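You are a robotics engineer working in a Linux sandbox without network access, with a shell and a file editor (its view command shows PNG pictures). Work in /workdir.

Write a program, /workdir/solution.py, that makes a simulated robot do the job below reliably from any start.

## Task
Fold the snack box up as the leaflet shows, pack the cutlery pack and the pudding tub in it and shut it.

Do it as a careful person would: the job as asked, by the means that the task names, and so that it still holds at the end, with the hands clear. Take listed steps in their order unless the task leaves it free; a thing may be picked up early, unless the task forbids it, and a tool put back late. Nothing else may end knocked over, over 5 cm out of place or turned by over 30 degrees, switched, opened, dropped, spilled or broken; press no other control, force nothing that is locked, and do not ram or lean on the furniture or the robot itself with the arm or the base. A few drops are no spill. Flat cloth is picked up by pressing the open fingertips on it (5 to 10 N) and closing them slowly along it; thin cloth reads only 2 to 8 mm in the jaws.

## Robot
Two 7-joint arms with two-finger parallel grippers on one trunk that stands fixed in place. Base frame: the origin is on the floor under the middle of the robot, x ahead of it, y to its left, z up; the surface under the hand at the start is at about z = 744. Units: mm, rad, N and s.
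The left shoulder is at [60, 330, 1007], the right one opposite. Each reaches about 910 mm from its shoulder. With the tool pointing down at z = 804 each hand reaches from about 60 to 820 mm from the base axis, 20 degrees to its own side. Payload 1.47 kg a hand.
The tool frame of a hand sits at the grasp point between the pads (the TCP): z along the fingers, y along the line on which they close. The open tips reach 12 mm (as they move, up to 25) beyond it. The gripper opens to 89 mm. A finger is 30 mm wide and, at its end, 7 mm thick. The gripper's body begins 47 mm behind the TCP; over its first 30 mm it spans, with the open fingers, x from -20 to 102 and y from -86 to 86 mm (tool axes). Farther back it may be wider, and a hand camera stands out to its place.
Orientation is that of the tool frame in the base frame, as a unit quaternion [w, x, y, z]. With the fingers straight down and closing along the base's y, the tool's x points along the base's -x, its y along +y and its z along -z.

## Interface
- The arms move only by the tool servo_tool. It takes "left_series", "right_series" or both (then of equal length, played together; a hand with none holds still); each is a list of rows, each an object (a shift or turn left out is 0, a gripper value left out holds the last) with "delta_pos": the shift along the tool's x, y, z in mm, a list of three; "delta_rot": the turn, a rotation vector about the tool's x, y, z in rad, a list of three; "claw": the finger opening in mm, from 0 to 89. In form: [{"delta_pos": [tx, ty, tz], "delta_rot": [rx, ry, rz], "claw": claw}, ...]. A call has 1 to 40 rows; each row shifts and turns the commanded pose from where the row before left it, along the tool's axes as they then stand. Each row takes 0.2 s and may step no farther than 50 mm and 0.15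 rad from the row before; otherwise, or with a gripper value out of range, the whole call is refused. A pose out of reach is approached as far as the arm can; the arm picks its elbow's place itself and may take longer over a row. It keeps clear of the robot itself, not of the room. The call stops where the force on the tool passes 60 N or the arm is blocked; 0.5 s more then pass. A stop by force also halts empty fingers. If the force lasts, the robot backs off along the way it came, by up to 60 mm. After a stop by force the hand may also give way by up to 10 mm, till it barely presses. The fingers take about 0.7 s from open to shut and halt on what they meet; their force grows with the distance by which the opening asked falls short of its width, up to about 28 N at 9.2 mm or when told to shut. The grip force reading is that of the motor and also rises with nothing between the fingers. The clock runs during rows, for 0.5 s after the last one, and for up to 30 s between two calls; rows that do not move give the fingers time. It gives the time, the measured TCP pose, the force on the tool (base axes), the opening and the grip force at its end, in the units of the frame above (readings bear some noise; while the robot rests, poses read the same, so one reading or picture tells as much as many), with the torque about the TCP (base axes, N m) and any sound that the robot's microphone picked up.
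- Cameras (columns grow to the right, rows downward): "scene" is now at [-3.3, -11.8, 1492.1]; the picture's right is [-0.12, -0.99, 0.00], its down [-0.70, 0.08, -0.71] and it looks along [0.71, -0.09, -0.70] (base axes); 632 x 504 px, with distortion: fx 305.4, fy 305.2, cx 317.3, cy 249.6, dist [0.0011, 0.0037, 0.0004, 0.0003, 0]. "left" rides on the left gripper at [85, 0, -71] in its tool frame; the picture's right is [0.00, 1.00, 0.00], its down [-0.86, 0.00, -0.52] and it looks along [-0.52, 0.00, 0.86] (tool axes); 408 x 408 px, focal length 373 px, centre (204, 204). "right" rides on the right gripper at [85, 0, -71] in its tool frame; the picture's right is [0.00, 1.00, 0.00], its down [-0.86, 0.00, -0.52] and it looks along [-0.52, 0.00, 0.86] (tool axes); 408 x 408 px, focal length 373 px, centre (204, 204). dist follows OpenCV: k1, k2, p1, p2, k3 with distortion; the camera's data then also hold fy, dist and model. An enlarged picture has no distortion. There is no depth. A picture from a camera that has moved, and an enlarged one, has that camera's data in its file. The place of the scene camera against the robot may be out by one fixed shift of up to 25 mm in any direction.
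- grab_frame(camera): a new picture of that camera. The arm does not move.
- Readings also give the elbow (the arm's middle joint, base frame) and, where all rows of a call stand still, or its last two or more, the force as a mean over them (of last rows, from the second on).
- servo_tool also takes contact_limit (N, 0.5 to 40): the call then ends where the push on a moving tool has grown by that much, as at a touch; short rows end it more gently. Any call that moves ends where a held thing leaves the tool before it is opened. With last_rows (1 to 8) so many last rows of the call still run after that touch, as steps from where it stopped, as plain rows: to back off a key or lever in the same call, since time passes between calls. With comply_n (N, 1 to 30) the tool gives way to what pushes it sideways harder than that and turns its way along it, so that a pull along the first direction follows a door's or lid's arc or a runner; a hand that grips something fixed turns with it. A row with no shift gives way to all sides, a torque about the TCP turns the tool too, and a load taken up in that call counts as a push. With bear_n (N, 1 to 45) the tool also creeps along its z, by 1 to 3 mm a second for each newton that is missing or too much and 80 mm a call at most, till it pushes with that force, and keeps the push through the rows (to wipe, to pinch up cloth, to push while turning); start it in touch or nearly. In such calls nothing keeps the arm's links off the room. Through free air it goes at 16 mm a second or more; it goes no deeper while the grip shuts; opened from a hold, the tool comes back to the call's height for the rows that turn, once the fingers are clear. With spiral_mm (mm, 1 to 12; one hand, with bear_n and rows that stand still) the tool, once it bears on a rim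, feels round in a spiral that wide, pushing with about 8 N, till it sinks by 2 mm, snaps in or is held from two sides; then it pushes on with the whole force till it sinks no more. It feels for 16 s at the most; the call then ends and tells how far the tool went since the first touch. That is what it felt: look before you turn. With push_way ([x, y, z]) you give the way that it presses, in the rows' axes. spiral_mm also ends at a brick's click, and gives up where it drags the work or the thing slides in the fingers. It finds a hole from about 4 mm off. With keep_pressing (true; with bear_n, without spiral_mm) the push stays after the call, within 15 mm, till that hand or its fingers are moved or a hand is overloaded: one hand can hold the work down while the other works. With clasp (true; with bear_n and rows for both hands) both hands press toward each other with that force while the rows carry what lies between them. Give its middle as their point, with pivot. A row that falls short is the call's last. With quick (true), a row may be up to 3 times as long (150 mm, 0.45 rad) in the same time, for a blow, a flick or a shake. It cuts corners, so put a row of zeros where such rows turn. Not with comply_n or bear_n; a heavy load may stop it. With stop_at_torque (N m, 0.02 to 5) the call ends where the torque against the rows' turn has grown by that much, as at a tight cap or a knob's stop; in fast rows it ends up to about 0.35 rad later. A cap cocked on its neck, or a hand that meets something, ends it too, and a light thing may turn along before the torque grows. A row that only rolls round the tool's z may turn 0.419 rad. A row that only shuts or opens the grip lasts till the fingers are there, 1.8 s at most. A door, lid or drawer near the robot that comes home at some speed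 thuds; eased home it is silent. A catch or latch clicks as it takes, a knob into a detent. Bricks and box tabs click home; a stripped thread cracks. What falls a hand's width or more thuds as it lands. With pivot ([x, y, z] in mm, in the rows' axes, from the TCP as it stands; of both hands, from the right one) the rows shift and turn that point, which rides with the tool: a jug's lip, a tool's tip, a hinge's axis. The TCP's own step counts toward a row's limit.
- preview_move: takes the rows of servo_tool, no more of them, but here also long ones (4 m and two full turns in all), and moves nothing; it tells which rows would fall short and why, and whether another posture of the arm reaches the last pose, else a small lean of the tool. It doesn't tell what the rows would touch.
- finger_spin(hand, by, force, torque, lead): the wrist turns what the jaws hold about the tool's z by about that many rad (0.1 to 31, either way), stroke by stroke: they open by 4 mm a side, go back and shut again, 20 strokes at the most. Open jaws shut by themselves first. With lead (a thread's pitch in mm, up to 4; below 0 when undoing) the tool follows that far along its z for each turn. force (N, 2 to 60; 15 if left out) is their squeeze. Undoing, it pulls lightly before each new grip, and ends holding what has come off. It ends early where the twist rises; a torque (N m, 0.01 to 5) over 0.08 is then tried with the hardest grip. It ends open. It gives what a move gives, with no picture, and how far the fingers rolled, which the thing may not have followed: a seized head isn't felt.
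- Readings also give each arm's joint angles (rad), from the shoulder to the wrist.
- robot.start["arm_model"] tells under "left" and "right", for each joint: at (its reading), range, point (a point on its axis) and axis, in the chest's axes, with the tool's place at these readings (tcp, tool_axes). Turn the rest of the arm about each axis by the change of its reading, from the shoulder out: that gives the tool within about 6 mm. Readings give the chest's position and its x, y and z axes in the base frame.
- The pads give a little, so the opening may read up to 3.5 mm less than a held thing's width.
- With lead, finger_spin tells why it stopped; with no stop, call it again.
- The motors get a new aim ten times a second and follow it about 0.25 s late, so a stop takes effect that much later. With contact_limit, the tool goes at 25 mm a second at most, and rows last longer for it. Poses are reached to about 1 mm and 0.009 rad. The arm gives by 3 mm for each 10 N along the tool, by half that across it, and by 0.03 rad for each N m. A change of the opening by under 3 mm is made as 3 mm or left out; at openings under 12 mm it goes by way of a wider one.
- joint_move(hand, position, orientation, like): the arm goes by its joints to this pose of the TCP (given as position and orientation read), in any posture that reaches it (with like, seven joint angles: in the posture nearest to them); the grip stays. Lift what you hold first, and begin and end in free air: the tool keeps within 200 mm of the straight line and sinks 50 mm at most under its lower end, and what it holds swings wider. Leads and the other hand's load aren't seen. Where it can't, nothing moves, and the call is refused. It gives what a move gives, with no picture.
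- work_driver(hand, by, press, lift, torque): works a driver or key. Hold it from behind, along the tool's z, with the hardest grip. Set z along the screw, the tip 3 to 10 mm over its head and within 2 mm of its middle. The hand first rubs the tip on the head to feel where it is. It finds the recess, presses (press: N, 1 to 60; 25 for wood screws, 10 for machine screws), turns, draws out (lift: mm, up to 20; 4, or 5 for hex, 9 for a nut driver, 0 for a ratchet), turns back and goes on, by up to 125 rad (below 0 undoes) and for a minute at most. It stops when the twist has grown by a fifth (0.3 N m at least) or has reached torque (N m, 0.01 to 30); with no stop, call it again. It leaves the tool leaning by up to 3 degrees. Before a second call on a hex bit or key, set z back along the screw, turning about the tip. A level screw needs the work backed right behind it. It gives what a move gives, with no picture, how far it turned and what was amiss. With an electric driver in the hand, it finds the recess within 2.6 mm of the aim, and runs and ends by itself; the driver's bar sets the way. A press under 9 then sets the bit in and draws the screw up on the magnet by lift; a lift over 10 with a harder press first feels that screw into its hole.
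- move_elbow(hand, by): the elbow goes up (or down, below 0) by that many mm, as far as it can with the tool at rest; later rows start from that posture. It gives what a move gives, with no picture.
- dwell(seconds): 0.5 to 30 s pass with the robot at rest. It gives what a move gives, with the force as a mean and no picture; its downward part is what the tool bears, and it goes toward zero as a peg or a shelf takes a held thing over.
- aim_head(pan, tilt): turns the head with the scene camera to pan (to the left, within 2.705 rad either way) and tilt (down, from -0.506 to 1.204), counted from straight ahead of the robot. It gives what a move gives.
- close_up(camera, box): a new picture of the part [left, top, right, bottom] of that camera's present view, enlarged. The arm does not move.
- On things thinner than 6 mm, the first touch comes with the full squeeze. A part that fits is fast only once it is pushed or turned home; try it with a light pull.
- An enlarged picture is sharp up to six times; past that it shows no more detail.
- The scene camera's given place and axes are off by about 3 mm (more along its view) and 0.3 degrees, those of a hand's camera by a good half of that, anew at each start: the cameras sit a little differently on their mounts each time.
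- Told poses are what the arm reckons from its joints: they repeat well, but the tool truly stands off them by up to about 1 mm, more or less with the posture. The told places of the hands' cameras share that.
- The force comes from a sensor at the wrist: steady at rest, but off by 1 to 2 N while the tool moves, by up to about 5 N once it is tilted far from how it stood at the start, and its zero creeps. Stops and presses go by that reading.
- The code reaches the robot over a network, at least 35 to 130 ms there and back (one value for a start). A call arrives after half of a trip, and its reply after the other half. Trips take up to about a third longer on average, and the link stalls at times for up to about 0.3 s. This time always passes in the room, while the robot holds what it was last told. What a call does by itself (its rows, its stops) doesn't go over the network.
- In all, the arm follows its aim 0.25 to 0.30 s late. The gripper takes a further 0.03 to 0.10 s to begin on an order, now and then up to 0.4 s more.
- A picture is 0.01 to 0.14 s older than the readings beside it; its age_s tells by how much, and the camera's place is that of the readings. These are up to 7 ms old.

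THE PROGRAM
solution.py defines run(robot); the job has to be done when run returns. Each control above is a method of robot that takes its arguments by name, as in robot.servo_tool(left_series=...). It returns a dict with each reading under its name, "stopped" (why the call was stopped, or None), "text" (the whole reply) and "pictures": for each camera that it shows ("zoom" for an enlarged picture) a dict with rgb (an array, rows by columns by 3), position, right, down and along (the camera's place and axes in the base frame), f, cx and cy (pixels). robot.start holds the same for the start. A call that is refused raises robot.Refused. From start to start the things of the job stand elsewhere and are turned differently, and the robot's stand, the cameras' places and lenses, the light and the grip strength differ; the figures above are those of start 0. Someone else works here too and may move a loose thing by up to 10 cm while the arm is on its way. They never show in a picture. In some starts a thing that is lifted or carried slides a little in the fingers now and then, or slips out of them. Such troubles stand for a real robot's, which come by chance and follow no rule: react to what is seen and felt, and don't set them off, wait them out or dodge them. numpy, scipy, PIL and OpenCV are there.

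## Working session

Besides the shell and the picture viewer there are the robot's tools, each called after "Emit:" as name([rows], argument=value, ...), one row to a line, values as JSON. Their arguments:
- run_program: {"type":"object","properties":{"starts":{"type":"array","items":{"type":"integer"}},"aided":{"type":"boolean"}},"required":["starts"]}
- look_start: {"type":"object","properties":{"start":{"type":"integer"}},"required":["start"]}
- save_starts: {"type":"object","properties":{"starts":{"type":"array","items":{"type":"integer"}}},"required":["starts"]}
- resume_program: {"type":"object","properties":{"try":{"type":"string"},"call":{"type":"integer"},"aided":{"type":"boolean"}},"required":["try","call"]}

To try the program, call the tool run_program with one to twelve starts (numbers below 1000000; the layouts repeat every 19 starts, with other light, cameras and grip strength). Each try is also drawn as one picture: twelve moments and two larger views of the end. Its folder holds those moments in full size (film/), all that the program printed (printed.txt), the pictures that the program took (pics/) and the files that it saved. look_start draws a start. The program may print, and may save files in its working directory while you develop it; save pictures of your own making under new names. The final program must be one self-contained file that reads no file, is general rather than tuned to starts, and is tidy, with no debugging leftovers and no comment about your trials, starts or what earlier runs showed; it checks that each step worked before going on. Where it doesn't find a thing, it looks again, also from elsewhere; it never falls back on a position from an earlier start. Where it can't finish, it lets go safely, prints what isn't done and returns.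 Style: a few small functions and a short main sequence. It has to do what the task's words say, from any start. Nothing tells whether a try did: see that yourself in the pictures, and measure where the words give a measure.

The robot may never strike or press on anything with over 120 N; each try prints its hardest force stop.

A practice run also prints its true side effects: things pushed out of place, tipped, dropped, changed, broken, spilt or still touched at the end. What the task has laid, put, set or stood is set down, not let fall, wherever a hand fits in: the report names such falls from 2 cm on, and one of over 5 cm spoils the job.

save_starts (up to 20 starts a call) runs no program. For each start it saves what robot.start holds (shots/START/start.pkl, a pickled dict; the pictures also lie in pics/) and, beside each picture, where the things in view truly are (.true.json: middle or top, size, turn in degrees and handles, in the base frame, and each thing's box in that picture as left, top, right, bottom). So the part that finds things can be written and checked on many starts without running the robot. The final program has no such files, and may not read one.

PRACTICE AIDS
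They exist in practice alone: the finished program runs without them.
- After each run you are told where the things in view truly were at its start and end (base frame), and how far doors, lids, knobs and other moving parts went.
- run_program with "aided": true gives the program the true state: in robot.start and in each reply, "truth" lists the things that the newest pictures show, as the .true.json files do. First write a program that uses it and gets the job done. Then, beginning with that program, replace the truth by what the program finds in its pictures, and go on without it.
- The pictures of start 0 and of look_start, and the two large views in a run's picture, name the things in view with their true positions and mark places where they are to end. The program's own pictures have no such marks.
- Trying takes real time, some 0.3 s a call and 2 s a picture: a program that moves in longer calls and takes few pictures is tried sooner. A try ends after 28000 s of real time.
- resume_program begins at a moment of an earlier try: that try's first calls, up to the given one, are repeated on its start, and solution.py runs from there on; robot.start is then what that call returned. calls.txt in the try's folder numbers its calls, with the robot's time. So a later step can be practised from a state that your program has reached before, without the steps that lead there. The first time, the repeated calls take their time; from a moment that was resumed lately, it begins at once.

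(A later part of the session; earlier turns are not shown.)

```bash
cd /workdir && cat src/e_placing.py src/f_tray.py
```

```text
# ---------------------------------------------------------------- laying the blank out

AHEAD = box_frame(flat_blank(400, -165, ROUGH_TABLE_Z, -90))
ASIDE = tip_at((395, -200, 255), out=5, front=-20, camera=90, claw=30)
RIM = np.vstack([np.linspace(a, b, 6) for panel in PANELS.values()
                 for a, b in zip(panel.outline, np.roll(panel.outline, 1, 0))])


def survey(arms, eyes):
    for side in SIDES:
        arms.take_posture(side, ASIDE)
    for pan in (-0.25, -0.7, 0.2):
        arms.call("aim_head", pan=pan, tilt=0.9)
        if eyes.survey(ROUGH_TABLE_Z):
            return
    raise Setback("the blank is not in view")


def spots(points, places):
    """Points of the box frame for each of many places (x, y, yaw), as complex numbers."""
    return places[:, :2] @ [[1], [1j]] + np.exp(1j * np.radians(places[:, 2:])) * (points[:, :2] @ [1, 1j])


def sample(eyes, plan, points, places):
    """The least value of a map of the table under the points, for each place."""
    cells = (spots(points, places + place_of(eyes.bias)) - complex(*GRID[0, 0])) / CELL
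    return map_coordinates(plan, [cells.real, cells.imag], order=1, mode="nearest").min(1)


def excess(value):
    return np.maximum(value, 0)


def clash(eyes, places, margin=35):
    """A penalty for lying close to other things or too far over the table's edge."""
    room, depth = sample(eyes, eyes.room, RIM, places), sample(eyes, eyes.depth, PANELS["base"].outline, places)
    return 3 * excess(8 - room) + excess(margin - room) ** 2 / 60 + 3 * excess(10 - depth)


def strain(poses, places):
    """A penalty for wrists that would be too far from their shoulders or too near the robot."""
    cost = 0
    for side, pose in poses:
        wrist = drawn_back(pose, WRIST).p * vec(side, 1, 1)
        way = spots(wrist[None], places)[:, 0] - complex(*SHOULDER[side][:2])
        reach = np.hypot(np.abs(way), ROUGH_TABLE_Z + wrist[2] - SHOULDER[side][2])
        cost += (excess(reach - 685) ** 2 + excess(215 - np.abs(way)) ** 2 + excess(145 - way.real) ** 2) / 60
    return cost


def at_edge(eyes, places):
    """The cost of places for raising the front wall, which has to jut out over the table's edge."""
    poses = (LEFT, at_front_wall(0, 70, 8, 22)), (RIGHT, BASE_HOLD)
    jut = -sample(eyes, eyes.depth, vec((-70, -120)), places)
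    return (0.02 * np.abs(places[:, 1] + 170) + 0.2 * np.abs(places[:, 2] + 98) + (jut - 28) ** 2 / 6
            + strain(poses, places) + clash(eyes, places))


def in_reach(eyes, places):
    """The cost of places for all the other folds."""
    poses = [(LEFT, BACK_HOLD), (RIGHT, behind_lid(9)), (RIGHT, behind_lid(80)),
             *itertools.product(SIDES, (PIN, front_grip(8), at_side_wall(50, 48)))]
    depth = sample(eyes, eyes.depth, vec((-100, -CREASE), (100, -CREASE), (-204, 30)), places)
    return (0.03 * np.linalg.norm(places[:, :2] - (510, -170), axis=1) + 0.3 * np.abs(places[:, 2] + 98)
            + excess(60 - depth) ** 2 / 60 + strain(poses, places) + clash(eyes, places))


def route(eyes, start, goal):
    """Places from start to goal, bent away from other things like an elastic band."""
    places = np.linspace(start, goal, 1 + math.ceil(np.abs((goal - start) / (25, 25, 7)).max()))
    swerves = vec(*itertools.product(range(-20, 21, 2), range(-20, 21, 2), [0]))
    for _, k in itertools.product(range(15), range(1, len(places) - 1)):
        options = (places[k - 1] + places[k + 1]) / 2 + swerves
        places[k] = options[(clash(eyes, options, 70) + (swerves ** 2).sum(1) / 25).argmin()]
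    return places


def lean_to_reach(distance):
    return math.degrees(math.asin(np.clip((distance - 695) / 235, 0, 0.7)))


def fingertip_track(side, track, z):
    """Base-frame poses of the closed fingers along a track on the table, leaning toward the shoulder."""
    ways = complex(*SHOULDER[side][:2]) - track
    lean, heading = max(15, lean_to_reach(np.abs(ways).max())), np.angle(ways.mean(), deg=True)
    points = [(point.real, point.imag, z) for point in track]
    return [turned(tip_at(point, lean, spot=(-15, 0)), point, Z, heading) for point in points]


def feel_table(arms, eyes):
    arms.frame, track = AHEAD, spots(vec((0, 0)), place_of(eyes.box)[None])[0]
    pose = arms.to_box(RIGHT, *fingertip_track(RIGHT, track, eyes.box["z"] + CARD))
    arms.approach(RIGHT, shifted(pose, z=130), shifted(pose, z=26))
    require(arms.feel_way(RIGHT, shifted(pose, z=-28), step=1.5), "the table was not felt")
    z = eyes.box["z"] + arms.pose(RIGHT).p[2] - pose.p[2]
    arms.park(RIGHT, shifted(pose, z=100), at=ASIDE)
    require(eyes.survey(z), "the blank is no longer in view")
    calibrate(arms, eyes)


def drag(arms, places, z):
    """Slides the blank through the places under one fingertip of each hand."""
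    across = 100 * rot(Z, -90 - places[:, 2].mean()) @ X
    tracks = {side: fingertip_track(side, spots(vec(20 * Y + side * across), places)[:, 0], z + CARD) for side in SIDES}
    for side in SIDES:
        first = arms.to_box(side, tracks[side][0])
        arms.move(side, shifted(first, u=30, z=130))
        arms.press(side, first, 7)
        sag = arms.aim[side].p - tracks[side][0].p
        points = np.vstack([np.linspace(a.p, b.p, 4)[1:] for a, b in zip(tracks[side], tracks[side][1:])])
        tracks[side] = [arms.aim[side]._replace(p=point + sag) for point in points]
    stopped = arms.play(tracks)
    require(not stopped, stopped)
    arms.play({side: [shifted(tracks[side][-1], z=z) for z in (6, 15, 50, 90)] for side in SIDES})
    for side in SIDES:
        arms.park(side, at=ASIDE)


def slide_blank(arms, eyes, cost):
    places = vec(*itertools.product(range(280, 641, 5), range(-460, 21, 15), range(-120, -69, 5)))
    costs = cost(eyes, places)
    goal = places[costs.argmin()]
    for _ in range(5):
        here = place_of(eyes.look())
        if cost(eyes, here[None])[0] < costs.min() + 8 or (np.abs(goal - here) < (4, 6, 2)).all():
            break
        arms.frame = AHEAD
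        drag(arms, route(eyes, here, goal), eyes.box["z"])
        eyes.box.update(zip(PLACE, goal))
    else:
        raise Setback("the blank does not follow the fingers")
    calibrate(arms, eyes)
    arms.frame = box_frame(eyes.box)
    for side in SIDES:
        arms.park(side)


def calibrate(arms, eyes):
    """Measures the scene camera's error against a hand camera, whose own error cancels between opposite views."""
    arms.frame, fits = box_frame({**eyes.box, "yaw": -90}), []
    for camera in (180, 0):
        arms.approach(RIGHT, tip_at((115 * cos(camera), 30, 250), camera=camera, claw=89))
        fits.append(eyes.fit(eyes.box, *eyes.hand_evidence(RIGHT)))
    arms.frame = AHEAD
    arms.park(RIGHT, at=ASIDE)
    require(np.abs(place_of(fits[0]) - place_of(fits[1])).max() < 15, "the blank moved while it was measured")
    seen = eyes.fit(eyes.biased(eyes.box, 1), *eyes.scene_evidence())
    eyes.box.update({key: (fits[0][key] + fits[1][key]) / 2 for key in PLACE})
    eyes.bias = {key: seen[key] - eyes.box[key] for key in eyes.bias}

# ---------------------------------------------------------------- folding the tray

def front_grip(lean):
    return turned(tip_at((42, -CREASE, 20), out=30), (0, -CREASE, 0), X, lean)


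def take_front_wall(arms, side, lean):
    grip = front_grip(lean)
    arms.approach(side, shifted(grip, u=30, v=-10, z=130, claw=40), shifted(grip, z=60, claw=40))
    arms.move(side, shifted(grip, claw=40), step=15)
    require(0.8 < arms.grip(side, 0) < 5, "the front wall is not in the jaws")


def free_front_wall(arms, side):
    arms.grip(side, 26)
    arms.park(side, shifted(front_grip(3), z=55, claw=26), shifted(front_grip(3), u=30, v=-15, z=130, claw=26))


def at_front_wall(angle, radius, lean, past=0):
    """The side of the closed fingers against the front wall, with the tips reaching past that point."""
    point = 70, -CREASE - radius * cos(angle), radius * sin(angle)
    return drawn_back(tip_at(point, 10, lean, camera=90, spot=(15, 0)), -past)


BASE_HOLD = tip_at((15, 40, CARD), out=35, front=-10, spot=(-15, 0))


def fold_front_wall(arms, eyes):
    """Lifts the front wall where it juts out over the table's edge, and bends it well past upright."""
    arms.press(RIGHT, BASE_HOLD, 14)
    start = at_front_wall(0, 70, 8, 22)
    path = [at_front_wall(*point) for point in (
        (0, 56.5, 8, 22), (10, 56.5, 9, 21), (22, 56, 10, 20), (35, 55, 12, 17), (55, 51, 15, 8),
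        (80, 45, 18), (100, 45, 20), (120, 45, 22), (135, 45, 24), (149, 45, 25))]
    arms.approach(LEFT, shifted(start, u=40, z=110), shifted(start, z=40))
    arms.move(LEFT, start, *path, step=6)
    arms.wait(10)
    arms.move(LEFT, *path[:4:-1], at_front_wall(65, 45, 16), step=8)
    arms.park(LEFT, at_front_wall(70, 110, 12))
    arms.lift_off(RIGHT)
    require(eyes.look("front")["front"] > 40, "the front wall does not stand")
    eyes.settle(84, "front")


BACK_HOLD = tip_at((135, 92, CARD), out=48, front=-10, spot=(-15, 0))


def start_back_wall(arms, eyes):
    """Breaks the back crease by swinging the base up while the back wall is held down."""
    if eyes.look("base")["base"] < 15:
        take_front_wall(arms, RIGHT, 6)
        arms.press(LEFT, BACK_HOLD, 9)
        swing = [turned(front_grip(6 + 0.4 * angle), (0, CREASE, 0), X, -angle) for angle in range(0, 81, 10)]
        arms.move(RIGHT, *swing, step=20)
        arms.wait(3)
        arms.move(RIGHT, *swing[:2:-1], step=20)
        arms.grip(RIGHT, 30)
        arms.park(RIGHT, drawn_back(swing[3], 80, claw=30))
        arms.lift_off(LEFT)
    require(eyes.look("base")["base"] > 15, "the back crease has sprung flat")


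def behind_lid(angle, outward=0):
    """The closed fingers on the outside of the lid when the back wall stands at that angle."""
    angles, *columns = vec((50, 106, 55, 0, 120), (65, 100, 55, -10, 115), (80, 90, 52, -22, 108),
                           (95, 88, 50, -25, 102), (110, 88, 48, -20, 98), (122, 88, 46, -12, 96),
                           (140, 86, 45, 0, 96), (160, 84, 42, 8, 96)).T
    u, out, front, radius = (np.interp(angle, angles, column) for column in columns)
    return tip_at((u + outward, CREASE + radius * cos(angle), radius * sin(angle)), out, front)


def fold_back_wall(arms, eyes):
    arms.press(LEFT, turned(tip_at((204, 0, CARD), out=38, claw=60, spot=(-15, 0)), (204, 0, 0), Z, -35), 14)
    eyes.settle(0, "base")
    arms.approach(RIGHT, shifted(behind_lid(9, 75), v=-20, z=90), behind_lid(9, 65))
    arms.move(RIGHT, *map(behind_lid, (9, 20, 35, 50, 65, 80, 95, 110, 122, 135, 150)), step=20)
    arms.wait(20)
    arms.move(RIGHT, *map(behind_lid, (135, 122, 110, 95)), step=20)
    arms.move(RIGHT, behind_lid(75), step=5, turn=2)
    arms.park(RIGHT, behind_lid(65), behind_lid(65, 110))
    arms.lift_off(LEFT)
    require(eyes.look("back")["back"] > 65, "the back wall does not stand")
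    eyes.loose.append("lid")


def on_ear(end, angle):
    """A point on the front (end -1) or back (end +1) ear when that is turned in by the angle."""
    hinge = vec(EAR_CREASE, end * (CREASE + 33 * cos(82)), 33 * sin(82))
    return hinge + 42 * (cos(angle) * X + sin(angle) * vec(0, -end * sin(82), cos(82)))


def turn_ears_in(arms, side):
    back = [tip_at(on_ear(1, angle), out, front, camera, spot=(15, 0)) for angle, out, front, camera in (
        (-35, 60, 0, 205), (5, 60, 3, 205), (30, 56, 10, 205), (70, 45, 22, 200),
        (110, 40, 25, 190), (135, 38, 26, 183), (160, 38, 27, 180))]
    front = [tip_at(on_ear(-1, angle), 38, spot=(15, 0)) for angle in (-50, 10, 40, 70, 100, 125, 149)]
    for path, ways_in in ((back, [(90, -20, 50), (35, 0, 10)]), (front, [(20, 0, 55), (0, 0, 10)])):
        arms.approach(side, *(shifted(path[0], *way) for way in ways_in))
        arms.move(side, *path, step=15)
        arms.wait(10)
        arms.move(side, *path[5:2:-1], shifted(path[3], u=30, z=55), step=15)


def at_side_wall(angle, out, radius=107):
    return tip_at((SIDE_CREASE + radius * cos(angle), -18, radius * sin(angle)), out, 20, 90)


def raise_side(arms, eyes, side):
    """Turns the ears in and breaks the side crease, while the other hand tips this side off the table."""
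    take_front_wall(arms, -side, 8)
    level, edge, tilt = arms.frame, vec(152 if eyes.box["outer", -side] < 20 else 101, 0, 0), 15
    arms.move(-side, turned(front_grip(8), edge, Y, tilt), step=10, turn=3)
    Q = rot(Y, -side * tilt)
    arms.frame = level[0] + level[1] @ (Q @ edge - edge) * side, level[1] @ Q
    turn_ears_in(arms, side)
    under = at_side_wall(-14, 58, 114)
    arms.move(side, shifted(under, u=50, z=90), shifted(under, u=45, z=20), shifted(under, u=40), under, step=25)
    path = [at_side_wall(*point) for point in ((5, 54), (20, 50), (35, 48), (50, 48), (65, 48), (83, 48))]
    arms.move(side, *path, step=15)
    arms.wait(10)
    arms.move(side, path[4], at_side_wall(40, 50), shifted(at_side_wall(35, 50), u=55, z=40), step=20)
    arms.frame = level
    arms.park(side)
    arms.move(-side, front_grip(8), front_grip(3), step=10, turn=3)
    free_front_wall(arms, -side)
    ears = ("front ear", side), ("back ear", side)
    box = eyes.look(("outer", side), *ears)
    require(box["outer", side] > 30, "the side wall did not come up")
    require(min(box[ear] for ear in ears) > 12, "an ear still sticks out")
    eyes.settle(90, *ears)


def straighten_back_wall(arms):
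    arms.approach(RIGHT, shifted(behind_lid(62, 110), z=30), behind_lid(62))
    arms.move(RIGHT, behind_lid(75), behind_lid(84), step=8)
    arms.wait(5)
    arms.move(RIGHT, behind_lid(72), step=4, turn=2)
    arms.park(RIGHT, behind_lid(65), behind_lid(65, 110))


PIN = turned(tip_at((96, -5, WALL + CARD), front=20, camera=0, spot=(-15, 0)), (96, -5, 0), Z, 25)


def roll_side(arms, eyes, side):
    """Rolls the side panel over the ears with the inner finger, then presses its tabs home."""
    def inner_finger(u, z, claw):
        return tip_at((u, -18, z), 0, 20, 90, claw, (0, -claw / 2))

    clicks = arms.clicks
    take_front_wall(arms, -side, 3)
    if side == RIGHT:
        straighten_back_wall(arms)
    start = at_side_wall(33, 25)
    arms.approach(side, shifted(start, u=50, z=90), shifted(start, u=35))
    arms.move(side, start, at_side_wall(50, 18), at_side_wall(65, 5), at_side_wall(72, 0), step=20)
    arms.move(side, *(inner_finger(u, z, 45) for u, z in ((133, 100), (110, 104), (85, 103), (68, 90), (60, 72))), step=12)
    zero = arms.force(side)
    for point in ((60, 62, 45), (60, 50, 45), (63, 35, 41), (68, 22, 36), (79, 20, 24), (90, 20, 13)):
        arms.move(side, inner_finger(*point), step=3)
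        require((arms.force(side) - zero)[2] < 12, "the inner wall is caught")
    shut = tip_at((98.4, -18, 19), 0, 20, 90)
    arms.move(side, shut, step=1)
    arms.grip(side, 0)
    arms.grip(side, 30)
    arms.move(side, drawn_back(shut, 90, claw=30), step=15)
    arms.move(side, shifted(PIN, u=60, v=-50, z=90))
    arms.press(side, turned(shifted(PIN, u=-9), (96, 0, WALL), Y, -4), 28, done=lambda: arms.clicks > clicks)
    arms.lift_off(side)
    free_front_wall(arms, -side)
    require(arms.clicks > clicks, "the tabs did not click")
    eyes.settle(90, "front", "back", ("outer", side), ("top", side), ("inner", side))
    eyes.look()
```

```bash
cd /workdir && cat src/g_packing.py src/h_lid.py src/i_main.py; cat build.sh lg.sh dev.py extra.py; ls src
```

```text
# ---------------------------------------------------------------- packing

Thing = namedtuple("Thing", "name mark mark_size mark_gaps height width berth way_in way_out")
PACK = Thing("cutlery pack", blue_lettering, (8, 121), 16, 17, 32, berth=((0, 34, 16), 30, 0),
             way_in=((-25, 80), (-2, 40), (0, 0)), way_out=((0, 40), (-25, 110)))
TUB = Thing("pudding tub", orange_lid, (55, 55), 2, 36, 54, berth=((0, -4, 14), 0, -90),
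            way_in=((-20, 80), (-13, 60), (-13, 2), (3, 2), (0, 0)), way_out=((-13, 50), (-43, 120)))
BOARD = 8


def search_table(arms, eyes, thing):
    """Goes over the table in enlarged pictures, a second time with the hands elsewhere."""
    for retreat in (shifted(PARK, u=30, v=-170, z=50), shifted(PARK, u=-100, v=-120, z=100)):
        for side in SIDES:
            arms.move(side, retreat)
        for u, v in itertools.product((-350, -550, -150, 300), (130, -70, 330)):
            found = eyes.spot(thing, arms.frame[0] + arms.frame[1] @ vec(u, v, 0), 190, BOARD + thing.height)
            if found:
                return found
    raise Setback(f"the {thing.name} is not in view")


def grip_on(arms, side, thing, top, direction):
    """The pose that grips a thing low down and across its width, and how far the hand leans along the thing."""
    to_shoulder = (SHOULDER[side] - top)[:2]
    lean, skew = lean_to_reach(np.linalg.norm(to_shoulder)), wrap(direction - bearing(to_shoulder), 180)
    pitch, roll, point = lean * cos(skew), lean * sin(skew), top - 11.5 * Z
    if thing is TUB:
        pitch, roll, point, skew = 28, 0, top - vec(4, 0, 24), 0
    pose = turned(tip_at(point, pitch, roll, claw=thing.width), top, Z, bearing(to_shoulder) + skew)
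    return arms.to_box(side, pose), pitch


def beside_box(pose):
    return shifted(pose, u=max(0, 290 - pose.p[0]))


def pick_up(arms, eyes, thing):
    found = search_table(arms, eyes, thing)
    side = RIGHT if (found[0] - arms.frame[0]) @ arms.frame[1][:, 0] > 0 else LEFT
    grip, pitch = grip_on(arms, side, thing, *found)
    wide = thing.width + 32
    arms.park(side)
    arms.approach(side, beside_box(shifted(grip, z=170, claw=wide)), shifted(grip, z=170, claw=wide))
    found = find_mark(eyes.picture(NAME[side]), eyes.palette, thing, found[0][2])
    require(found, f"the {thing.name} is not under the hand")
    grip, pitch = grip_on(arms, side, thing, *found)
    arms.approach(side, shifted(grip, z=thing.height + 8, claw=wide))
    require(not arms.feel_way(side, shifted(grip, claw=wide)), f"a finger landed on the {thing.name}")
    require(abs(arms.grip(side, thing.width - 4.5) - thing.width) < 3, f"the {thing.name} is not in the jaws")
    return side, grip, pitch


def is_packed(arms, eyes, thing):
    found = eyes.spot(thing, arms.frame[0], 130, CARD + thing.height)
    return found and (np.abs((found[0] - arms.frame[0]) @ arms.frame[1])[:2] < (85, 52)).all()


def pack(arms, eyes, thing):
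    if is_packed(arms, eyes, thing):
        return
    side, grip, pitch = pick_up(arms, eyes, thing)
    point, roll, heading = thing.berth
    berth = turned(tip_at(point, pitch, roll, claw=thing.width), point, Z, heading)
    tight, free = thing.width - 4.5, thing.width * 1.27
    way_in = [shifted(berth, v=v, z=z, claw=tight) for v, z in thing.way_in]
    lifted = shifted(grip, z=45, claw=tight)
    arms.move(side, lifted, step=15)
    arms.move(side, beside_box(lifted), shifted(way_in[0], u=270, v=-30, z=-10), shifted(way_in[0], u=200, v=-20), way_in[0], step=25)
    arms.feel_way(side, *way_in[1:])
    require(abs(arms.pose(side).claw - thing.width) < 3, f"the {thing.name} slipped out")
    require(arms.pose(side).p[2] < berth.p[2] + 8, f"the {thing.name} is caught on the way in")
    arms.grip(side, free)
    arms.move(side, *(shifted(berth, v=v, z=z, claw=free) for v, z in thing.way_out), step=20)
    for side in SIDES:
        arms.park(side)
    eyes.look()
    require(is_packed(arms, eyes, thing), f"the {thing.name} is not seen in the box")


# ---------------------------------------------------------------- the lid

LID_V = 61


def fold_flap(arms, eyes):
    """Breaks the flap's crease only so far that its spring will still hold the lid shut."""
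    take_front_wall(arms, LEFT, 3)
    grip = tip_at((66, LID_V + 1, 208), out=76, camera=0)
    roll = [turned(grip, (0, LID_V + 1, WALL + LID), X, angle) for angle in range(0, 111, 10)]
    arms.approach(RIGHT, drawn_back(grip, 110, claw=60), drawn_back(grip, 50, claw=60))
    arms.move(RIGHT, shifted(grip, claw=60), step=20)
    require(0.8 < arms.grip(RIGHT, 0) < 5, "the flap is not in the jaws")
    arms.move(RIGHT, *roll)
    arms.wait(4)
    arms.move(RIGHT, *roll[:5:-1])
    arms.grip(RIGHT, 20)
    arms.park(RIGHT, drawn_back(roll[6], 120, claw=20))
    free_front_wall(arms, LEFT)
    require(eyes.look("flap")["flap"] > 35, "the flap is not folded")


def fold_wing(arms, eyes, side):
    """Sweeps the wing round with one finger while the other stays behind the lid."""
    def front_finger(u, ahead):
        claw = max(0, ahead + 3)
        return tip_at((u, LID_V - ahead + claw / 2, 128), out=60, claw=claw, spot=(15, 0))

    take_front_wall(arms, -side, 3)
    path = [front_finger(*point) for point in (
        (137, -22), (137, 4), (130, 22), (112, 33), (94, 38), (78, 37), (67, 30), (60, 20), (59, 11))]
    arms.approach(side, shifted(path[0], u=70, z=40), shifted(path[0], u=30, z=10))
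    arms.move(side, *path, step=7)
    arms.wait(10)
    arms.move(side, *path[7:3:-1], step=6)
    arms.park(side, shifted(path[4], u=80, z=35))
    free_front_wall(arms, -side)
    require(eyes.look(("wing", side))["wing", side] > 75, "the wing is not folded in")


def on_lid(lid, radius):
    return vec(-20, CREASE, WALL + 0.5) + rot(X, lid) @ vec(0, CARD / 2, radius)


def astride(lid, flap, along, lean, slack=0):
    """The open jaws with the front fingertip on the flap and the rear one on the lid."""
    tip, across, normal = on_lid(lid, LID + 0.7) + along * rot(X, lid + flap) @ Z, rot(X, lean) @ Y, rot(X, lid) @ Y
    claw = (on_lid(lid, 0) - tip) @ normal / (across @ normal) + slack
    return tip_at(tip + claw / 2 * across, 22, lean, 0, claw, (15, 0))


def shut_lid(arms, eyes):
    def rear_finger(lid, lean=0):
        return tip_at(on_lid(lid, 80) - 32 * rot(X, lean) @ Y, 22, lean, 0, 64, (15, 0))

    arms.press(LEFT, PIN, 14)
    start = astride(0, 60, 44, 0, 20)
    arms.approach(RIGHT, shifted(start, u=170, z=70), shifted(start, z=60), shifted(start, z=35))
    arms.move(RIGHT, start, astride(4, 85, 43, 0, 14), astride(20, 98, 41, 3, 10), astride(35, 108, 40, 8, 3),
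              astride(45, 112, 40, 12), astride(56, 115, 38, 18), step=6)
    zero = arms.force(RIGHT)
    for pose in astride(63, 115, 36, 20), astride(69, 113, 33, 20), rear_finger(72, 12), rear_finger(80, 5), rear_finger(87):
        arms.move(RIGHT, pose, step=4)
        require((arms.force(RIGHT) - zero)[2] < 7, "the lid is caught")
    arms.move(RIGHT, rear_finger(95), step=2)
    arms.wait(15)
    arms.move(RIGHT, rear_finger(84), step=1.5)
    arms.park(RIGHT, shifted(rear_finger(84), u=40, z=110))
    arms.lift_off(LEFT)
    eyes.box["flap"] = 90
    require(eyes.look("lid")["lid"] > 82, "the lid is not shut")



# ---------------------------------------------------------------- the job

STEPS = (
    ("find the blank", survey),
    ("find the table's height", feel_table),
    ("slide the blank to the table's edge", slide_blank, at_edge),
    ("raise the front wall", fold_front_wall),
    ("slide the blank within easy reach", slide_blank, in_reach),
    ("break the back crease", start_back_wall),
    ("raise the back wall", fold_back_wall),
    ("turn the left ears in", raise_side, LEFT),
    ("turn the right ears in", raise_side, RIGHT),
    ("lock the right wall", roll_side, RIGHT),
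    ("lock the left wall", roll_side, LEFT),
    ("pack the cutlery pack", pack, PACK),
    ("pack the pudding tub", pack, TUB),
    ("fold the tuck flap", fold_flap),
    ("fold the right wing", fold_wing, RIGHT),
    ("fold the left wing", fold_wing, LEFT),
    ("shut the lid", shut_lid),
)


def attempt(arms, eyes, name, step, *details):
    """Tries a step up to three times, letting go and looking again after each setback."""
    for earlier in range(3):
        try:
            if earlier and eyes.box:
                eyes.look()
            step(arms, eyes, *details)
            return True
        except (Setback, arms.robot.Refused) as setback:
            print(f"Trying to {name}: {setback}.")
            arms.let_go()
    return False


def run(robot):
    arms = Arms(robot, AHEAD)
    eyes = Eyes(robot, arms)
    for index, step in enumerate(STEPS):
        if not attempt(arms, eyes, *step):
            print("Not done:", ", ".join(name for name, *_ in STEPS[index:]))
            return
    print("The snack box is folded, packed and shut.")
# usage: build.sh UNTIL [RUN STEP]   (extra.py appended if present)
cat src/[a-y]_*.py dev.py > solution.py
echo "UNTIL = ${1:-99}" >> solution.py
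if [ -n "$2" ]; then echo "RESUME = '$(cat runs/$2/state$3.txt)'" >> solution.py; grep "\[$3\]" runs/$2/log.txt; fi
[ -f extra.py ] && cat extra.py >> solution.py
python3 -m pyflakes solution.py 2>/dev/null | grep undefined; python3 -c "import solution"
N=${1:-$(ls runs | tail -1 | cut -d_ -f1)}; for d in runs/${N}_*; do echo "== $d"; cut -c1-${W:-170} $d/log.txt; done


# ================= DEV
import pickle, base64, traceback, sys, builtins
_L = open('log.txt', 'w')
def log(*a): _L.write(' '.join(map(str, a)) + '\n'); _L.flush()
def print(*a): builtins.print(*a); log('!!', *a)
TN = {'front wall': 'front', 'back wall': 'back', 'lid': 'lid', 'tuck flap': 'flap'}
for _s in SIDES:
    for _a, _b in (('outer wall', 'outer'), ('wall top', 'top'), ('inner wall', 'inner'), ('front ear', 'front ear'), ('back ear', 'back ear'), ('lid wing', 'wing')):
        TN[NAME[_s] + ' ' + _a] = (_b, _s)
def short(k): return k if isinstance(k, str) else NAME[k[1]][0].upper() + ''.join(w[0] for w in k[0].split())
class Spy:
    def __init__(s, r, n=0): s.r = r; s.start = r.start; s.Refused = r.Refused; s.n = n; s.T = {}; s.t = 0
    def __getattr__(s, name):
        def f(**k):
            s.n += 1; s.z = s.__dict__.get('z', 0) + (name == 'close_up'); o = getattr(s.r, name)(**k); s.t = o.get('t', s.t)
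            if 'truth' in o: s.T = {t['name'].replace('snack box ', ''): t for t in o['truth']}
            if o.get('stopped') and 'contact_limit' not in k: log('  stop#%d' % s.n, where(), o['stopped'][:60])
            if o.get('heard'): log('  heard#%d' % s.n, where(), o['heard'])
            return o
        return f
def where():
    f = sys._getframe(2)
    while f.f_code.co_name in vars(Arms): f = f.f_back
    return f'{f.f_code.co_name}+{f.f_lineno - f.f_code.co_firstlineno}'
def true_place(T):
    K = {'front wall': (0, -58.5), 'back wall': (0, 58.5), 'left outer wall': (-100.85, 0), 'right outer wall': (100.85, 0)}
    b = T['snack box']; a = [(0, 0)]; w = [b['centre'][:2]]
    for n, k in K.items():
        if n in T:
            u = (vec(*T[n]['pivot']) - b['centre']) @ rot(Z, b['yaw'])
            a.append((abs(k[0]) * np.sign(u[0]), k[1])); w.append(T[n]['pivot'][:2])
    if len(a) < 2: return vec(*b['centre'][:2], b['yaw'])
    a = np.array(a) @ [1, 1j]; w = np.array(w) @ [1, 1j]
    e = np.sum((w - w.mean()) * np.conj(a - a.mean())); e /= abs(e); o = w.mean() - e * a.mean()
    return vec(o.real, o.imag, math.degrees(np.angle(e)))
def report(e):
    T = e.robot.T; o = '  box %.0f %.0f %.1f' % tuple(place_of(e.box))
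    if 'snack box' in T: o += ' err %.1f %.1f %.1f z%.1f' % (*wrap(place_of(e.box) - true_place(T)), e.box['z'] + .75 - T['snack box']['centre'][2])
    for n, k in TN.items():
        t = T.get(n, {}).get('now')
        if k in e.loose or (t is not None and abs(t - e.box[k]) > 4): o += ' %s=%.0f' % (short(k), e.box[k]) + ('/%.0f' % t if t is not None else '')
    log(o)
_look = Eyes.look
LOOKS = []
def look(s, *a, **k):
    b = dict(s.box); r = _look(s, *a, **k); report(s)
    LOOKS.append((s.robot.z, b, a, list(s.loose), dict(s.bias), s.robot.T)); pickle.dump(LOOKS, open('looks.pkl', 'wb')); return r
Eyes.look = look
_drag = drag
def drag(arms, places, z): log('  drag to', places[-1], len(places)); _drag(arms, places, z)
SAID = {}
def peek(tag='', pic=False):
    a, e = CUR
    if pic: e.close_up(box_frame(e.box)[0] + 170 * vec(X, Y, -X * .7, -Y, Z))
    o = '   ' + str(tag)
    for s in SIDES: o += ' %s F%s' % (NAME[s][0], ','.join('%.1f' % x for x in a.force(s)))
    for n, k in TN.items():
        t = e.robot.T.get(n, {}).get('now')
        if t is not None and abs(t - SAID.get(k, 0)) > 1.9: SAID[k] = t; o += ' %s=%.0f' % (short(k), t)
    log(o)
_call = Arms.call; VERBOSE = (); PICS = ()
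def call(s, tool, **k):
    r = _call(s, tool, **k); w = where()
    if tool == 'joint_move' and 'J' in VERBOSE: log('  J', k['hand'], np.round(k['like'], 1), np.round(s.readings[k['hand'] + '_joint angles'], 1), s.readings[k['hand'] + '_elbow'])
    if w.split('+')[0] in VERBOSE or w in VERBOSE:
        o = '#%d +%s' % (s.robot.n, w.split('+')[1])
        for h in SIDES:
            if NAME[h] + '_series' in k:
                p = s.pose(h); o += ' %s@%s' % (NAME[h][0], ','.join('%.1f' % x for x in p.p + p.R[:, 2] * (math.sqrt(55 ** 2 - (p.claw / 2 - 9) ** 2) - 29.8)))
        peek(o, w in PICS)
    return r
Arms.call = call
RESUME = None; UNTIL = 99
def run(robot):
    global CUR
    first = 0; spy = Spy(robot); arms = Arms(spy, AHEAD); eyes = Eyes(spy, arms); CUR = arms, eyes
    def plain(o): return {k: (type(v).__name__, vars(v)) if isinstance(v, (View, Palette)) else v for k, v in vars(o).items() if k not in ('robot', 'arms')}
    if RESUME:
        import zlib
        first, spy.n, arms.frame, d = pickle.loads(zlib.decompress(base64.b64decode(RESUME)))
        for k, v in d.items():
            if k in ('scene', 'palette'): o = object.__new__(globals()[v[0]]); vars(o).update(v[1]); v = o
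            setattr(eyes, k, v)
    for i, step in list(enumerate(STEPS))[first:UNTIL + 1]:
        log('#%d t=%.0f [%d] %s' % (spy.n, spy.t, i, step[0]))
        if i:
            import zlib
            d = plain(eyes); d['scene'] = ('View', {**d['scene'][1], 'rgb': np.zeros(eyes.scene.rgb.shape, np.uint8)})
            d['depth'] = d['depth'].round(); d['room'] = d['room'].round()
            open('state%d.txt' % i, 'wb').write(base64.b64encode(zlib.compress(pickle.dumps((i, spy.n, arms.frame, d)))))
        try: ok = attempt(arms, eyes, *step)
        except Exception: log(traceback.format_exc()[-500:]); return
        if step[1] in (feel_table, slide_blank): report(eyes); log('  bias', {k: round(float(v), 1) for k, v in eyes.bias.items()})
        if not ok: log('GAVE UP'); return
    log('END #%d t=%.0f' % (spy.n, spy.t))
VERBOSE=('roll_side+23','pack')
a_geometry.py
b_vision.py
c_rig.py
d_eyes.py
e_placing.py
f_tray.py
g_packing.py
h_lid.py
i_main.py
```

```bash
cd /workdir && cat lib1_good.py
```

```text
HAND={1:'right',-1:'left'}
sin=lambda a:math.sin(math.radians(a)); cos=lambda a:math.cos(math.radians(a))
def P(point,out=0,fwd=0,cam=180,w=0,spot=(0,0)):
    R=rot(X,fwd)@rot(Y,out)@tool(-Z,(cos(cam),sin(cam),0))
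    return A(*point)-R@A(*spot,tipz(w)),R,w
def about(pose,pivot,axis,deg):
    Q=rot(axis,deg); pivot=A(*pivot); return pivot+Q@(pose[0]-pivot),Q@pose[1],pose[2]
def shift(pose,u=0,v=0,z=0,w=None): return pose[0]+A(u,v,z),pose[1],pose[2] if w is None else w
def W(b,s,pose):
    M=np.diag([s,1,1.]); return b.O+b.B@M@pose[0],b.B@M@pose[1]@np.diag([1,s,1.]),pose[2]
def mv(b,s,*poses,tag=None,**kw):
    r=b.go(**{HAND[s]:[W(b,s,p) for p in poses]},**kw)
    if 'lick' in r['text']: print('CLICK',[l for l in r['text'].split('\n') if 'lick' in l])
    if tag: b.show(tag,HAND[s][0])
    return r
def grip(b,s,w):
    h=HAND[s]; return b.note(b.r.servo_tool(**{h+'_series':[{'claw':w}]}))
def press(b,s,pose,force=13):
    h=HAND[s]; mv(b,s,shift(pose,z=80),shift(pose,z=8)); tare=b.F(h); d=A(0,0,-3)
    for i in range(10):
        mv(b,s,shift(pose,*d),step=4); err=b.B.T@(b.F(h)-tare)-force*Z
        if np.linalg.norm(err)<.22*force: break
        d+=.45*err*A(s,1,1)
    b.show('press%d'%i,h[0])
def unpress(b,s,pose):
    mv(b,s,shift(pose,z=12),step=8); mv(b,s,shift(pose,z=80)); b.sync(HAND[s])
def snap(b,half=260): b.zoom(b.O+A(0,0,40),half)
def joints(b): print('   J',b.last['left_joint angles'],b.last['right_joint angles'])
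PARK=P((220,-40,170),out=25)
SIDEHOLD=about(P((204,0,1.5),out=38,w=60,spot=(-15,0)),(204,0,0),Z,-35)
def front_wall(b):
    hold=P((45,50,1.5),out=25,fwd=-10,spot=(-15,0)); z=0
    def arc(a,r,t): return P((-40,-58.5-r*cos(a),z+r*sin(a)),fwd=t,cam=270,spot=(-15,0))
    mv(b,1,shift(arc(0,66,-1),z=100),shift(arc(0,66,-1),z=10))
    press(b,-1,hold,15); z=2; tare=b.F('right'); feel=lambda:b.B.T@(b.F('right')-tare)
    while feel()[2]<1.2:
        z-=.6; mv(b,1,arc(0,66,-1),step=3)
    b.show('table z=%.1f'%z,'r')
    for r in np.arange(64.5,45,-1.5):
        mv(b,1,arc(0,r,-1),step=1); F=feel()
        if -F[1]>.65*F[2]+3: break
        z+=np.clip((F[2]-3.5)/8,-.5,1)
    mv(b,1,arc(5,r,1),arc(12,r-1,12),arc(19,r-2,24),arc(32,r-2,25),step=10,tag='lift')
    mv(b,1,arc(22,72,0),step=10,tag='off'); b.frame()
    mv(b,1,arc(2,68,0),arc(2,58,0),arc(12,55,10),arc(25,54,20),arc(45,52,25),arc(60,48,30),step=10,tag='again')
    assert b.cur['front wall']['now']>30
    mv(b,1,*[arc(a,45,30) for a in(80,100,120,135,146)],step=20,tag='over')
    b.note(b.r.dwell(seconds=6))
    mv(b,1,*[arc(a,45,30) for a in(120,90,65)],arc(65,100,20),tag='fw')
    mv(b,1,P((100,-70,140),out=20)); unpress(b,-1,hold)
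def back_wall1(b):
    pinch=P((35,-58.5,20),out=20); pinch=about(pinch,(0,-58.5,0),X,6)
    hold=P((80,92,1.5),out=35,fwd=-10,spot=(-15,0))
    mv(b,-1,shift(hold,z=80))
    mv(b,1,shift(pinch,z=70,w=40),shift(pinch,w=40),step=25); grip(b,1,0); b.show('pinched')
    press(b,-1,hold)
    path=[about(about(pinch,(0,-58.5,.75),X,a*.45),(0,58.5,.75),X,-a) for a in range(0,81,10)]
    mv(b,1,*path[1:],step=20,tag='base up'); joints(b); snap(b)
    mv(b,1,*path[7:3:-1],step=20,tag='back')
    mv(b,-1,shift(hold,z=10),step=8); mv(b,-1,shift(hold,u=60,v=10,z=130),shift(PARK,v=100,z=30))
    mv(b,1,*path[3::-1],step=20,tag='down'); press(b,-1,SIDEHOLD); grip(b,1,40); mv(b,1,shift(pinch,z=70,w=40),tag='bw1')

def need(b,name,lo):
    snap(b); v=b.T[name]['now']; print('== t',b.last['t'],name,v,b.frame()); assert v>lo
def wait(b,t): b.note(b.r.dwell(seconds=t))
def behind(a,u=None,r=None):
    K=A((9,106,55,0,120),(50,106,55,0,120),(65,104,55,-10,115),(80,100,52,-22,108),(95,96,50,-25,102),(110,92,48,-20,98),(122,90,46,-12,96),(140,86,45,0,96),(160,84,42,8,96))
    u0,o,f,r0=(np.interp(a,K[:,0],K[:,i]) for i in range(1,5)); r=r or r0
    return P((u or u0,58.5+r*cos(a),r*sin(a)),o,f)
def back_wall2(b,peak=150):
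    mv(b,1,PARK,shift(behind(9,190),z=100),behind(9,190))
    mv(b,1,*[behind(a) for a in(9,20,35,50,65,80,95,110,122,135,peak)],step=20,tag='over'); snap(b)
    wait(b,20); b.show('held')
    mv(b,1,*[behind(a) for a in(135,122,110,95)],step=20); mv(b,1,behind(75),step=5,turn=.03)
    mv(b,1,behind(60),behind(60,200),step=25,tag='bw2')
def ear_point(g,a,r=42,h=33,wall=82):
    return A(98.5,g*(58.5+h*cos(wall)),h*sin(wall))+r*cos(a)*X+r*sin(a)*A(0,-g*sin(wall),cos(wall))
def ears(b,s):
    path=[P(ear_point(1,a),o,f,c,spot=(15,0)) for a,o,f,c in((-35,50,0,225),(5,50,3,225),(30,50,10,225),(70,45,22,215),(110,40,25,195),(135,38,26,185),(160,38,27,180))]
    repose(b,s,shift(path[0],u=70,z=80)); mv(b,s,shift(path[0],u=30,z=10))
    mv(b,s,*path,step=15,tag='be'); snap(b,200); wait(b,10)
    mv(b,s,*path[5:2:-1],shift(path[3],u=25,z=50),step=20,tag='be rest')
    path=[P(ear_point(-1,a),38,spot=(15,0)) for a in(-50,10,40,70,100,125,149)]
    mv(b,s,shift(path[0],u=20,z=55),path[0]); mv(b,s,*path[1:],step=15,tag='fe'); snap(b,200); wait(b,10)
    mv(b,s,*path[5:2:-1],shift(path[3],u=35,z=55),step=20,tag='fe rest')
def holding(lean): return about(P((42,-58.5,20),out=30),(0,-58.5,0),X,lean)
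def side(b,s,pivot,tilt):
    hold=holding(8)
    repose(b,-s,shift(hold,u=40,z=120)); mv(b,-s,shift(hold,z=70,w=44),shift(hold,w=44),step=25); grip(b,-s,0); b.show('pinched'); print(b.frame())
    mv(b,-s,about(hold,(pivot,0,0),Y,tilt),step=10,turn=.05,tag='tilt')
    O,B=b.O,b.B; Q=rot(Y,-s*tilt); c=A(-s*pivot,0,0); b.O,b.B=O+B@(c-Q@c),B@Q
    ears(b,s)
    def arc(a,o,r=100): return P((100.85+r*cos(a),-12,r*sin(a)),o,15,90)
    repose(b,s,shift(arc(0,45),u=70,z=110)); mv(b,s,shift(arc(-14,55),u=55)); mv(b,s,arc(-14,55),step=20,tag='under'); snap(b)
    mv(b,s,arc(5,50),arc(20,42),arc(35,32),arc(50,20),arc(65,10),arc(82,5),step=15,tag='raised'); snap(b,200); wait(b,10)
    mv(b,s,arc(65,10),arc(40,25),shift(arc(35,25),u=50,z=70),step=20,tag='rest')
    b.O,b.B=O,B
    mv(b,-s,hold,holding(-1),step=10,turn=.05,tag='lower')
def nudge(b):
    repose(b,1,shift(PARK,u=30,v=150,z=30))
    mv(b,1,behind(50,180),behind(50),behind(65),behind(80),behind(90),step=20,tag='nudge'); wait(b,5)
    mv(b,1,behind(75),step=4,turn=.03); mv(b,1,behind(60),shift(behind(60,200),z=80),step=25); snap(b); b.show('nudged')
def roll(b,s):
    def arc(a,o): return P((100.85+105*cos(a),-12,105*sin(a)),o,15,90)
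    def fin(u,z,w): return P((u,-12,z),0,15,90,w,(0,-w/2))
    repose(b,s,shift(arc(35,25),u=50,z=110))
    mv(b,s,shift(arc(35,25),u=30),arc(35,25),arc(50,18),arc(65,5),arc(72,0),step=20,tag='72')
    mv(b,s,fin(133,100,45),fin(110,104,45),step=12,tag='up')
    mv(b,s,fin(85,103,45),fin(68,90,45),fin(60,72,45),step=12,tag='half'); snap(b,200)
    mv(b,s,fin(60,55,45),fin(63,35,41),fin(68,22,36),step=5,contact_limit=10,tag='down'); snap(b,200)
    for w in(24,13): mv(b,s,fin(103-w,20,w),step=2,tag='w%d'%w)
    mv(b,s,P((98.4,-12,19),0,15,90),step=1,tag='shut'); r=grip(b,s,0); b.show('shut')
def sides(b):
    mv(b,-1,PARK); side(b,-1,152,15); grip(b,1,44); mv(b,1,shift(holding(0),z=70,w=44),PARK); need(b,'left outer wall',40)
    side(b,1,101,15); need(b,'right outer wall',40); nudge(b); b.frame(); roll(b,1)
    grip(b,-1,44); mv(b,-1,shift(holding(0),z=110,w=44),tag='right done'); need(b,'right wall top',70)
    roll(b,-1)
    for s in(1,-1): grip(b,s,30); mv(b,s,P((98.4,-30,90),0,15,90,30),P((200,-80,150),20,15,90,30),tag='done')
    snap(b,200)
def world(p,R,w): return A(*p)-R@A(0,0,tipz(w)),R,w
def unW(b,s,g):
    M=np.diag([s,1,1.]); return M@b.B.T@(g[0]-b.O),M@b.B.T@g[1]@np.diag([1,s,1.]),g[2]
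def pack(b):
    for s in(1,-1): mv(b,s,P((260,-80,250),20,15,110,30),P((260,-60,250),20,0,180,30))
    t=b.T['cutlery pack']; c=A(*t['centre']); d=A(cos(t['yaw']),sin(t['yaw']),0); d*=np.sign(d@(c-A(60,330,0)))
    g=unW(b,-1,world(c-3*Z,tool(-Z*cos(15)+d*sin(15),d),32))
    repose(b,-1,shift(g,z=200)); mv(b,-1,shift(g,z=60,w=60),shift(g,w=60),step=20); grip(b,-1,28); b.show('got %.1f'%b.last['left_grasp_force'])
    put=P((0,34,16),15,30,180,32)
    mv(b,-1,shift(g,z=240,w=28),tag='lift'); mv(b,-1,shift(put,u=60,v=-80,z=240,w=28),shift(put,v=-25,z=90,w=28)); joints(b)
    mv(b,-1,shift(put,v=-2,z=40,w=28),shift(put,w=28),step=12,tag='put'); snap(b,200); grip(b,-1,40)
    mv(b,-1,shift(put,z=40,w=40),shift(put,v=-25,z=110,w=40),shift(put,u=60,v=-80,z=240,w=40),step=20,tag='out'); snap(b,200); print(b.B.T@(b.T['cutlery pack']['centre']-b.O),b.T['cutlery pack']['yaw'],b.frame())
    c=A(751,156,764); d=unit((c-A(60,330,0))*A(1,1,0))
    g=unW(b,-1,world(c-6*Z+d*4,tool(-Z*cos(28)+d*sin(28),d),56))
    repose(b,-1,shift(g,z=200)); mv(b,-1,shift(g,z=60,w=85),shift(g,w=85),step=20); b.zoom(c,60)
    for w in(58,55,52,49): grip(b,-1,w); b.show('got %.1f'%b.last['left_grasp_force'])
    put=P((0,-17,14),0,28,90,56)
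    mv(b,-1,shift(g,z=240,w=w),tag='lift'); mv(b,-1,shift(put,u=60,v=-40,z=240,w=w),shift(put,v=-10,z=90,w=w)); joints(b)
    mv(b,-1,shift(put,z=60,w=w),shift(put,z=2,w=w),shift(put,v=16,z=2,w=w),shift(put,v=13,w=w),step=8,tag='put'); snap(b,200); grip(b,-1,70)
    mv(b,-1,shift(put,v=0,z=50,w=70),shift(put,v=-30,z=120,w=70),shift(put,u=60,v=-40,z=240),shift(PARK,z=80),step=25,tag='out'); snap(b,200); print([b.B.T@(b.T[n]['centre']-b.O) for n in('cutlery pack','pudding tub')],b.frame())
LV=61
def hold_front(b,s):
    hold=holding(3); repose(b,s,shift(hold,u=40,v=-20,z=120)); mv(b,s,shift(hold,v=-10,z=70,w=30),shift(hold,w=30),step=25); grip(b,s,0); b.show('pinched'); print(b.frame())
def free_front(b,s): grip(b,s,24); mv(b,s,shift(holding(3),v=-6,z=55,w=24),shift(PARK,v=-80))
def flap(b):
    g=P((66,LV+1,215),78,0,0); path=[about(g,(0,LV+1,177),X,a) for a in range(0,141,10)]
    repose(b,1,shift(g,u=150,z=50)); mv(b,1,shift(g,u=50,z=14,w=50),shift(g,w=50),step=20); grip(b,1,0); b.show('flap'); joints(b)
    mv(b,1,*path,tag='rolled'); joints(b); snap(b); wait(b,15); mv(b,1,*path[:7:-1]); grip(b,1,20); g=path[8]
    mv(b,1,(g[0]-100*g[1][:,2],g[1],20),tag='flap rest')
def wing(b,s):
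    def jaw(u,v): w=max(0,LV+3-v); return P((u,v+w/2,128),60,0,180,w,(15,0))
    path=[jaw(137,LV+20),jaw(137,LV-4),jaw(130,LV-22),jaw(112,LV-33),jaw(94,LV-38),jaw(78,LV-37),jaw(67,LV-30),jaw(60,LV-20),jaw(59,LV-11)]
    repose(b,s,shift(path[0],u=70,z=50)); mv(b,s,shift(path[0],u=30,z=10)); joints(b)
    mv(b,s,*path[:3],step=10,tag='w45'); mv(b,s,*path[3:6],step=10,tag='w110'); mv(b,s,*path[6:],step=6,tag='w160'); snap(b,200); wait(b,10)
    mv(b,s,*path[7:3:-1],step=6); mv(b,s,shift(path[4],u=70,z=30),tag='wing rest')
def on_lid(lid,r=41): return A(0,58.5,62.7)+r*A(0,-sin(lid),cos(lid))+.75*A(0,cos(lid),sin(lid))
def on_flap(lid,flap,s=41): return on_lid(lid,115)+s*A(0,-sin(lid+flap),cos(lid+flap))
def pin_pose(v=-5): return P((97,v,63),4,25,0,0,(-15,0))
def pin(b,s,force=8):
    g=pin_pose(); h=HAND[s]; repose(b,s,shift(g,u=130,v=-30,z=90)); mv(b,s,shift(g,u=10,z=40),shift(g,z=12)); tare=b.F(h); z=7
    for i in range(12):
        mv(b,s,shift(g,z=z),step=3); f=(b.F(h)-tare)[2]
        if f>.8*force: break
        z-=min(1.5,(force-f)*.3)
    b.show('pin z=%.1f'%z,h[0])
def unpin(b,s): g=pin_pose(); mv(b,s,shift(g,z=14),step=5); mv(b,s,shift(g,u=15,z=40),shift(g,u=130,v=-30,z=90))
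def astride(lid,flap,s,tilt,gap=0):
    tip=on_flap(lid,flap,s); y=A(0,cos(tilt),sin(tilt)); n=A(0,cos(lid),sin(lid)); w=(on_lid(lid)-tip)@n/(y@n)+gap
    return P(tip+w/2*y-20*X,22,tilt,0,w,(15,0))
def shut(b,s=1):
    g=astride(0,60,44,0,20); repose(b,s,shift(g,u=200,z=80)); mv(b,s,shift(g,z=70),shift(g,z=35),g)
    for k in((4,85,43,0,14),(20,98,41,3,10),(35,108,40,8,3),(45,112,40,12),(56,115,38,18),(63,115,36,20),(69,113,33,20)):
        mv(b,s,astride(*k),step=6,tag=str(k))
    snap(b,200)
    def top(lid,r,w,t): return P(on_lid(lid,r)-w/2*A(0,cos(t),sin(t))-20*X,22,t,0,w,(15,0))
    mv(b,s,top(72,80,60,12),top(80,80,65,5),top(86,80,65,0),step=4,contact_limit=12,tag='86'); snap(b,200)
    mv(b,s,top(89,80,65,0),step=2,tag='89');mv(b,s,top(91,80,65,0),step=2,tag='91');mv(b,s,top(93,80,65,0),step=2,tag='93');mv(b,s,top(97,80,65,0),step=2,tag='97'); wait(b,15); mv(b,s,top(84,80,65,0),step=1); mv(b,s,shift(top(84,80,65,0),z=80),PARK,tag='up')
def crease(b):
    def jaw(a,back): p=on_flap(0,a,40)+A(45,2,0); w=LV+back-p[1]; return P(p+w/2*Y,30,0,180,w,(-15,0))
    path=[jaw(60,14),jaw(85,14),jaw(105,12),jaw(120,4),jaw(140,2),jaw(160,2),jaw(175,1)]
    repose(b,1,shift(path[0],u=150,z=60)); mv(b,1,shift(path[0],z=30),path[0])
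    for p in path[1:]: mv(b,1,p,step=6,tag='cr')
    grip(b,1,0); wait(b,30); b.show('flat'); snap(b,200)
    mv(b,1,*path[5::-1],step=4,tag='rest'); mv(b,1,shift(path[0],u=100,z=40)); wait(b,10); b.show('later')
def push(b):
    def top(lid,t): return P(on_lid(lid,85)+2*Y,15,t,180,0,(-15,-7))
    repose(b,1,shift(top(0,-20),u=200,v=20,z=80)); mv(b,1,shift(top(0,-20),v=25,z=60),shift(top(0,-20),v=15))
    for k in((10,-15),(30,0),(50,5),(60,8),(70,10),(80,10),(88,10),(91,10)): mv(b,1,top(*k),step=6,tag=str(k))
    snap(b,200); wait(b,15); mv(b,1,top(80,10),step=2); mv(b,1,shift(top(80,10),z=80),PARK,tag='up')
def lid(b):
    flap(b); crease(b); wing(b,1); free_front(b,-1); hold_front(b,1); wing(b,-1); free_front(b,1); snap(b); print('t',b.last['t'],b.frame())
    pin(b,1); unpin(b,1); print(b.frame()); pin(b,-1,12); snap(b,200); push(b); unpin(b,-1); wait(b,20); snap(b,130); b.said={}; b.show('end')
```

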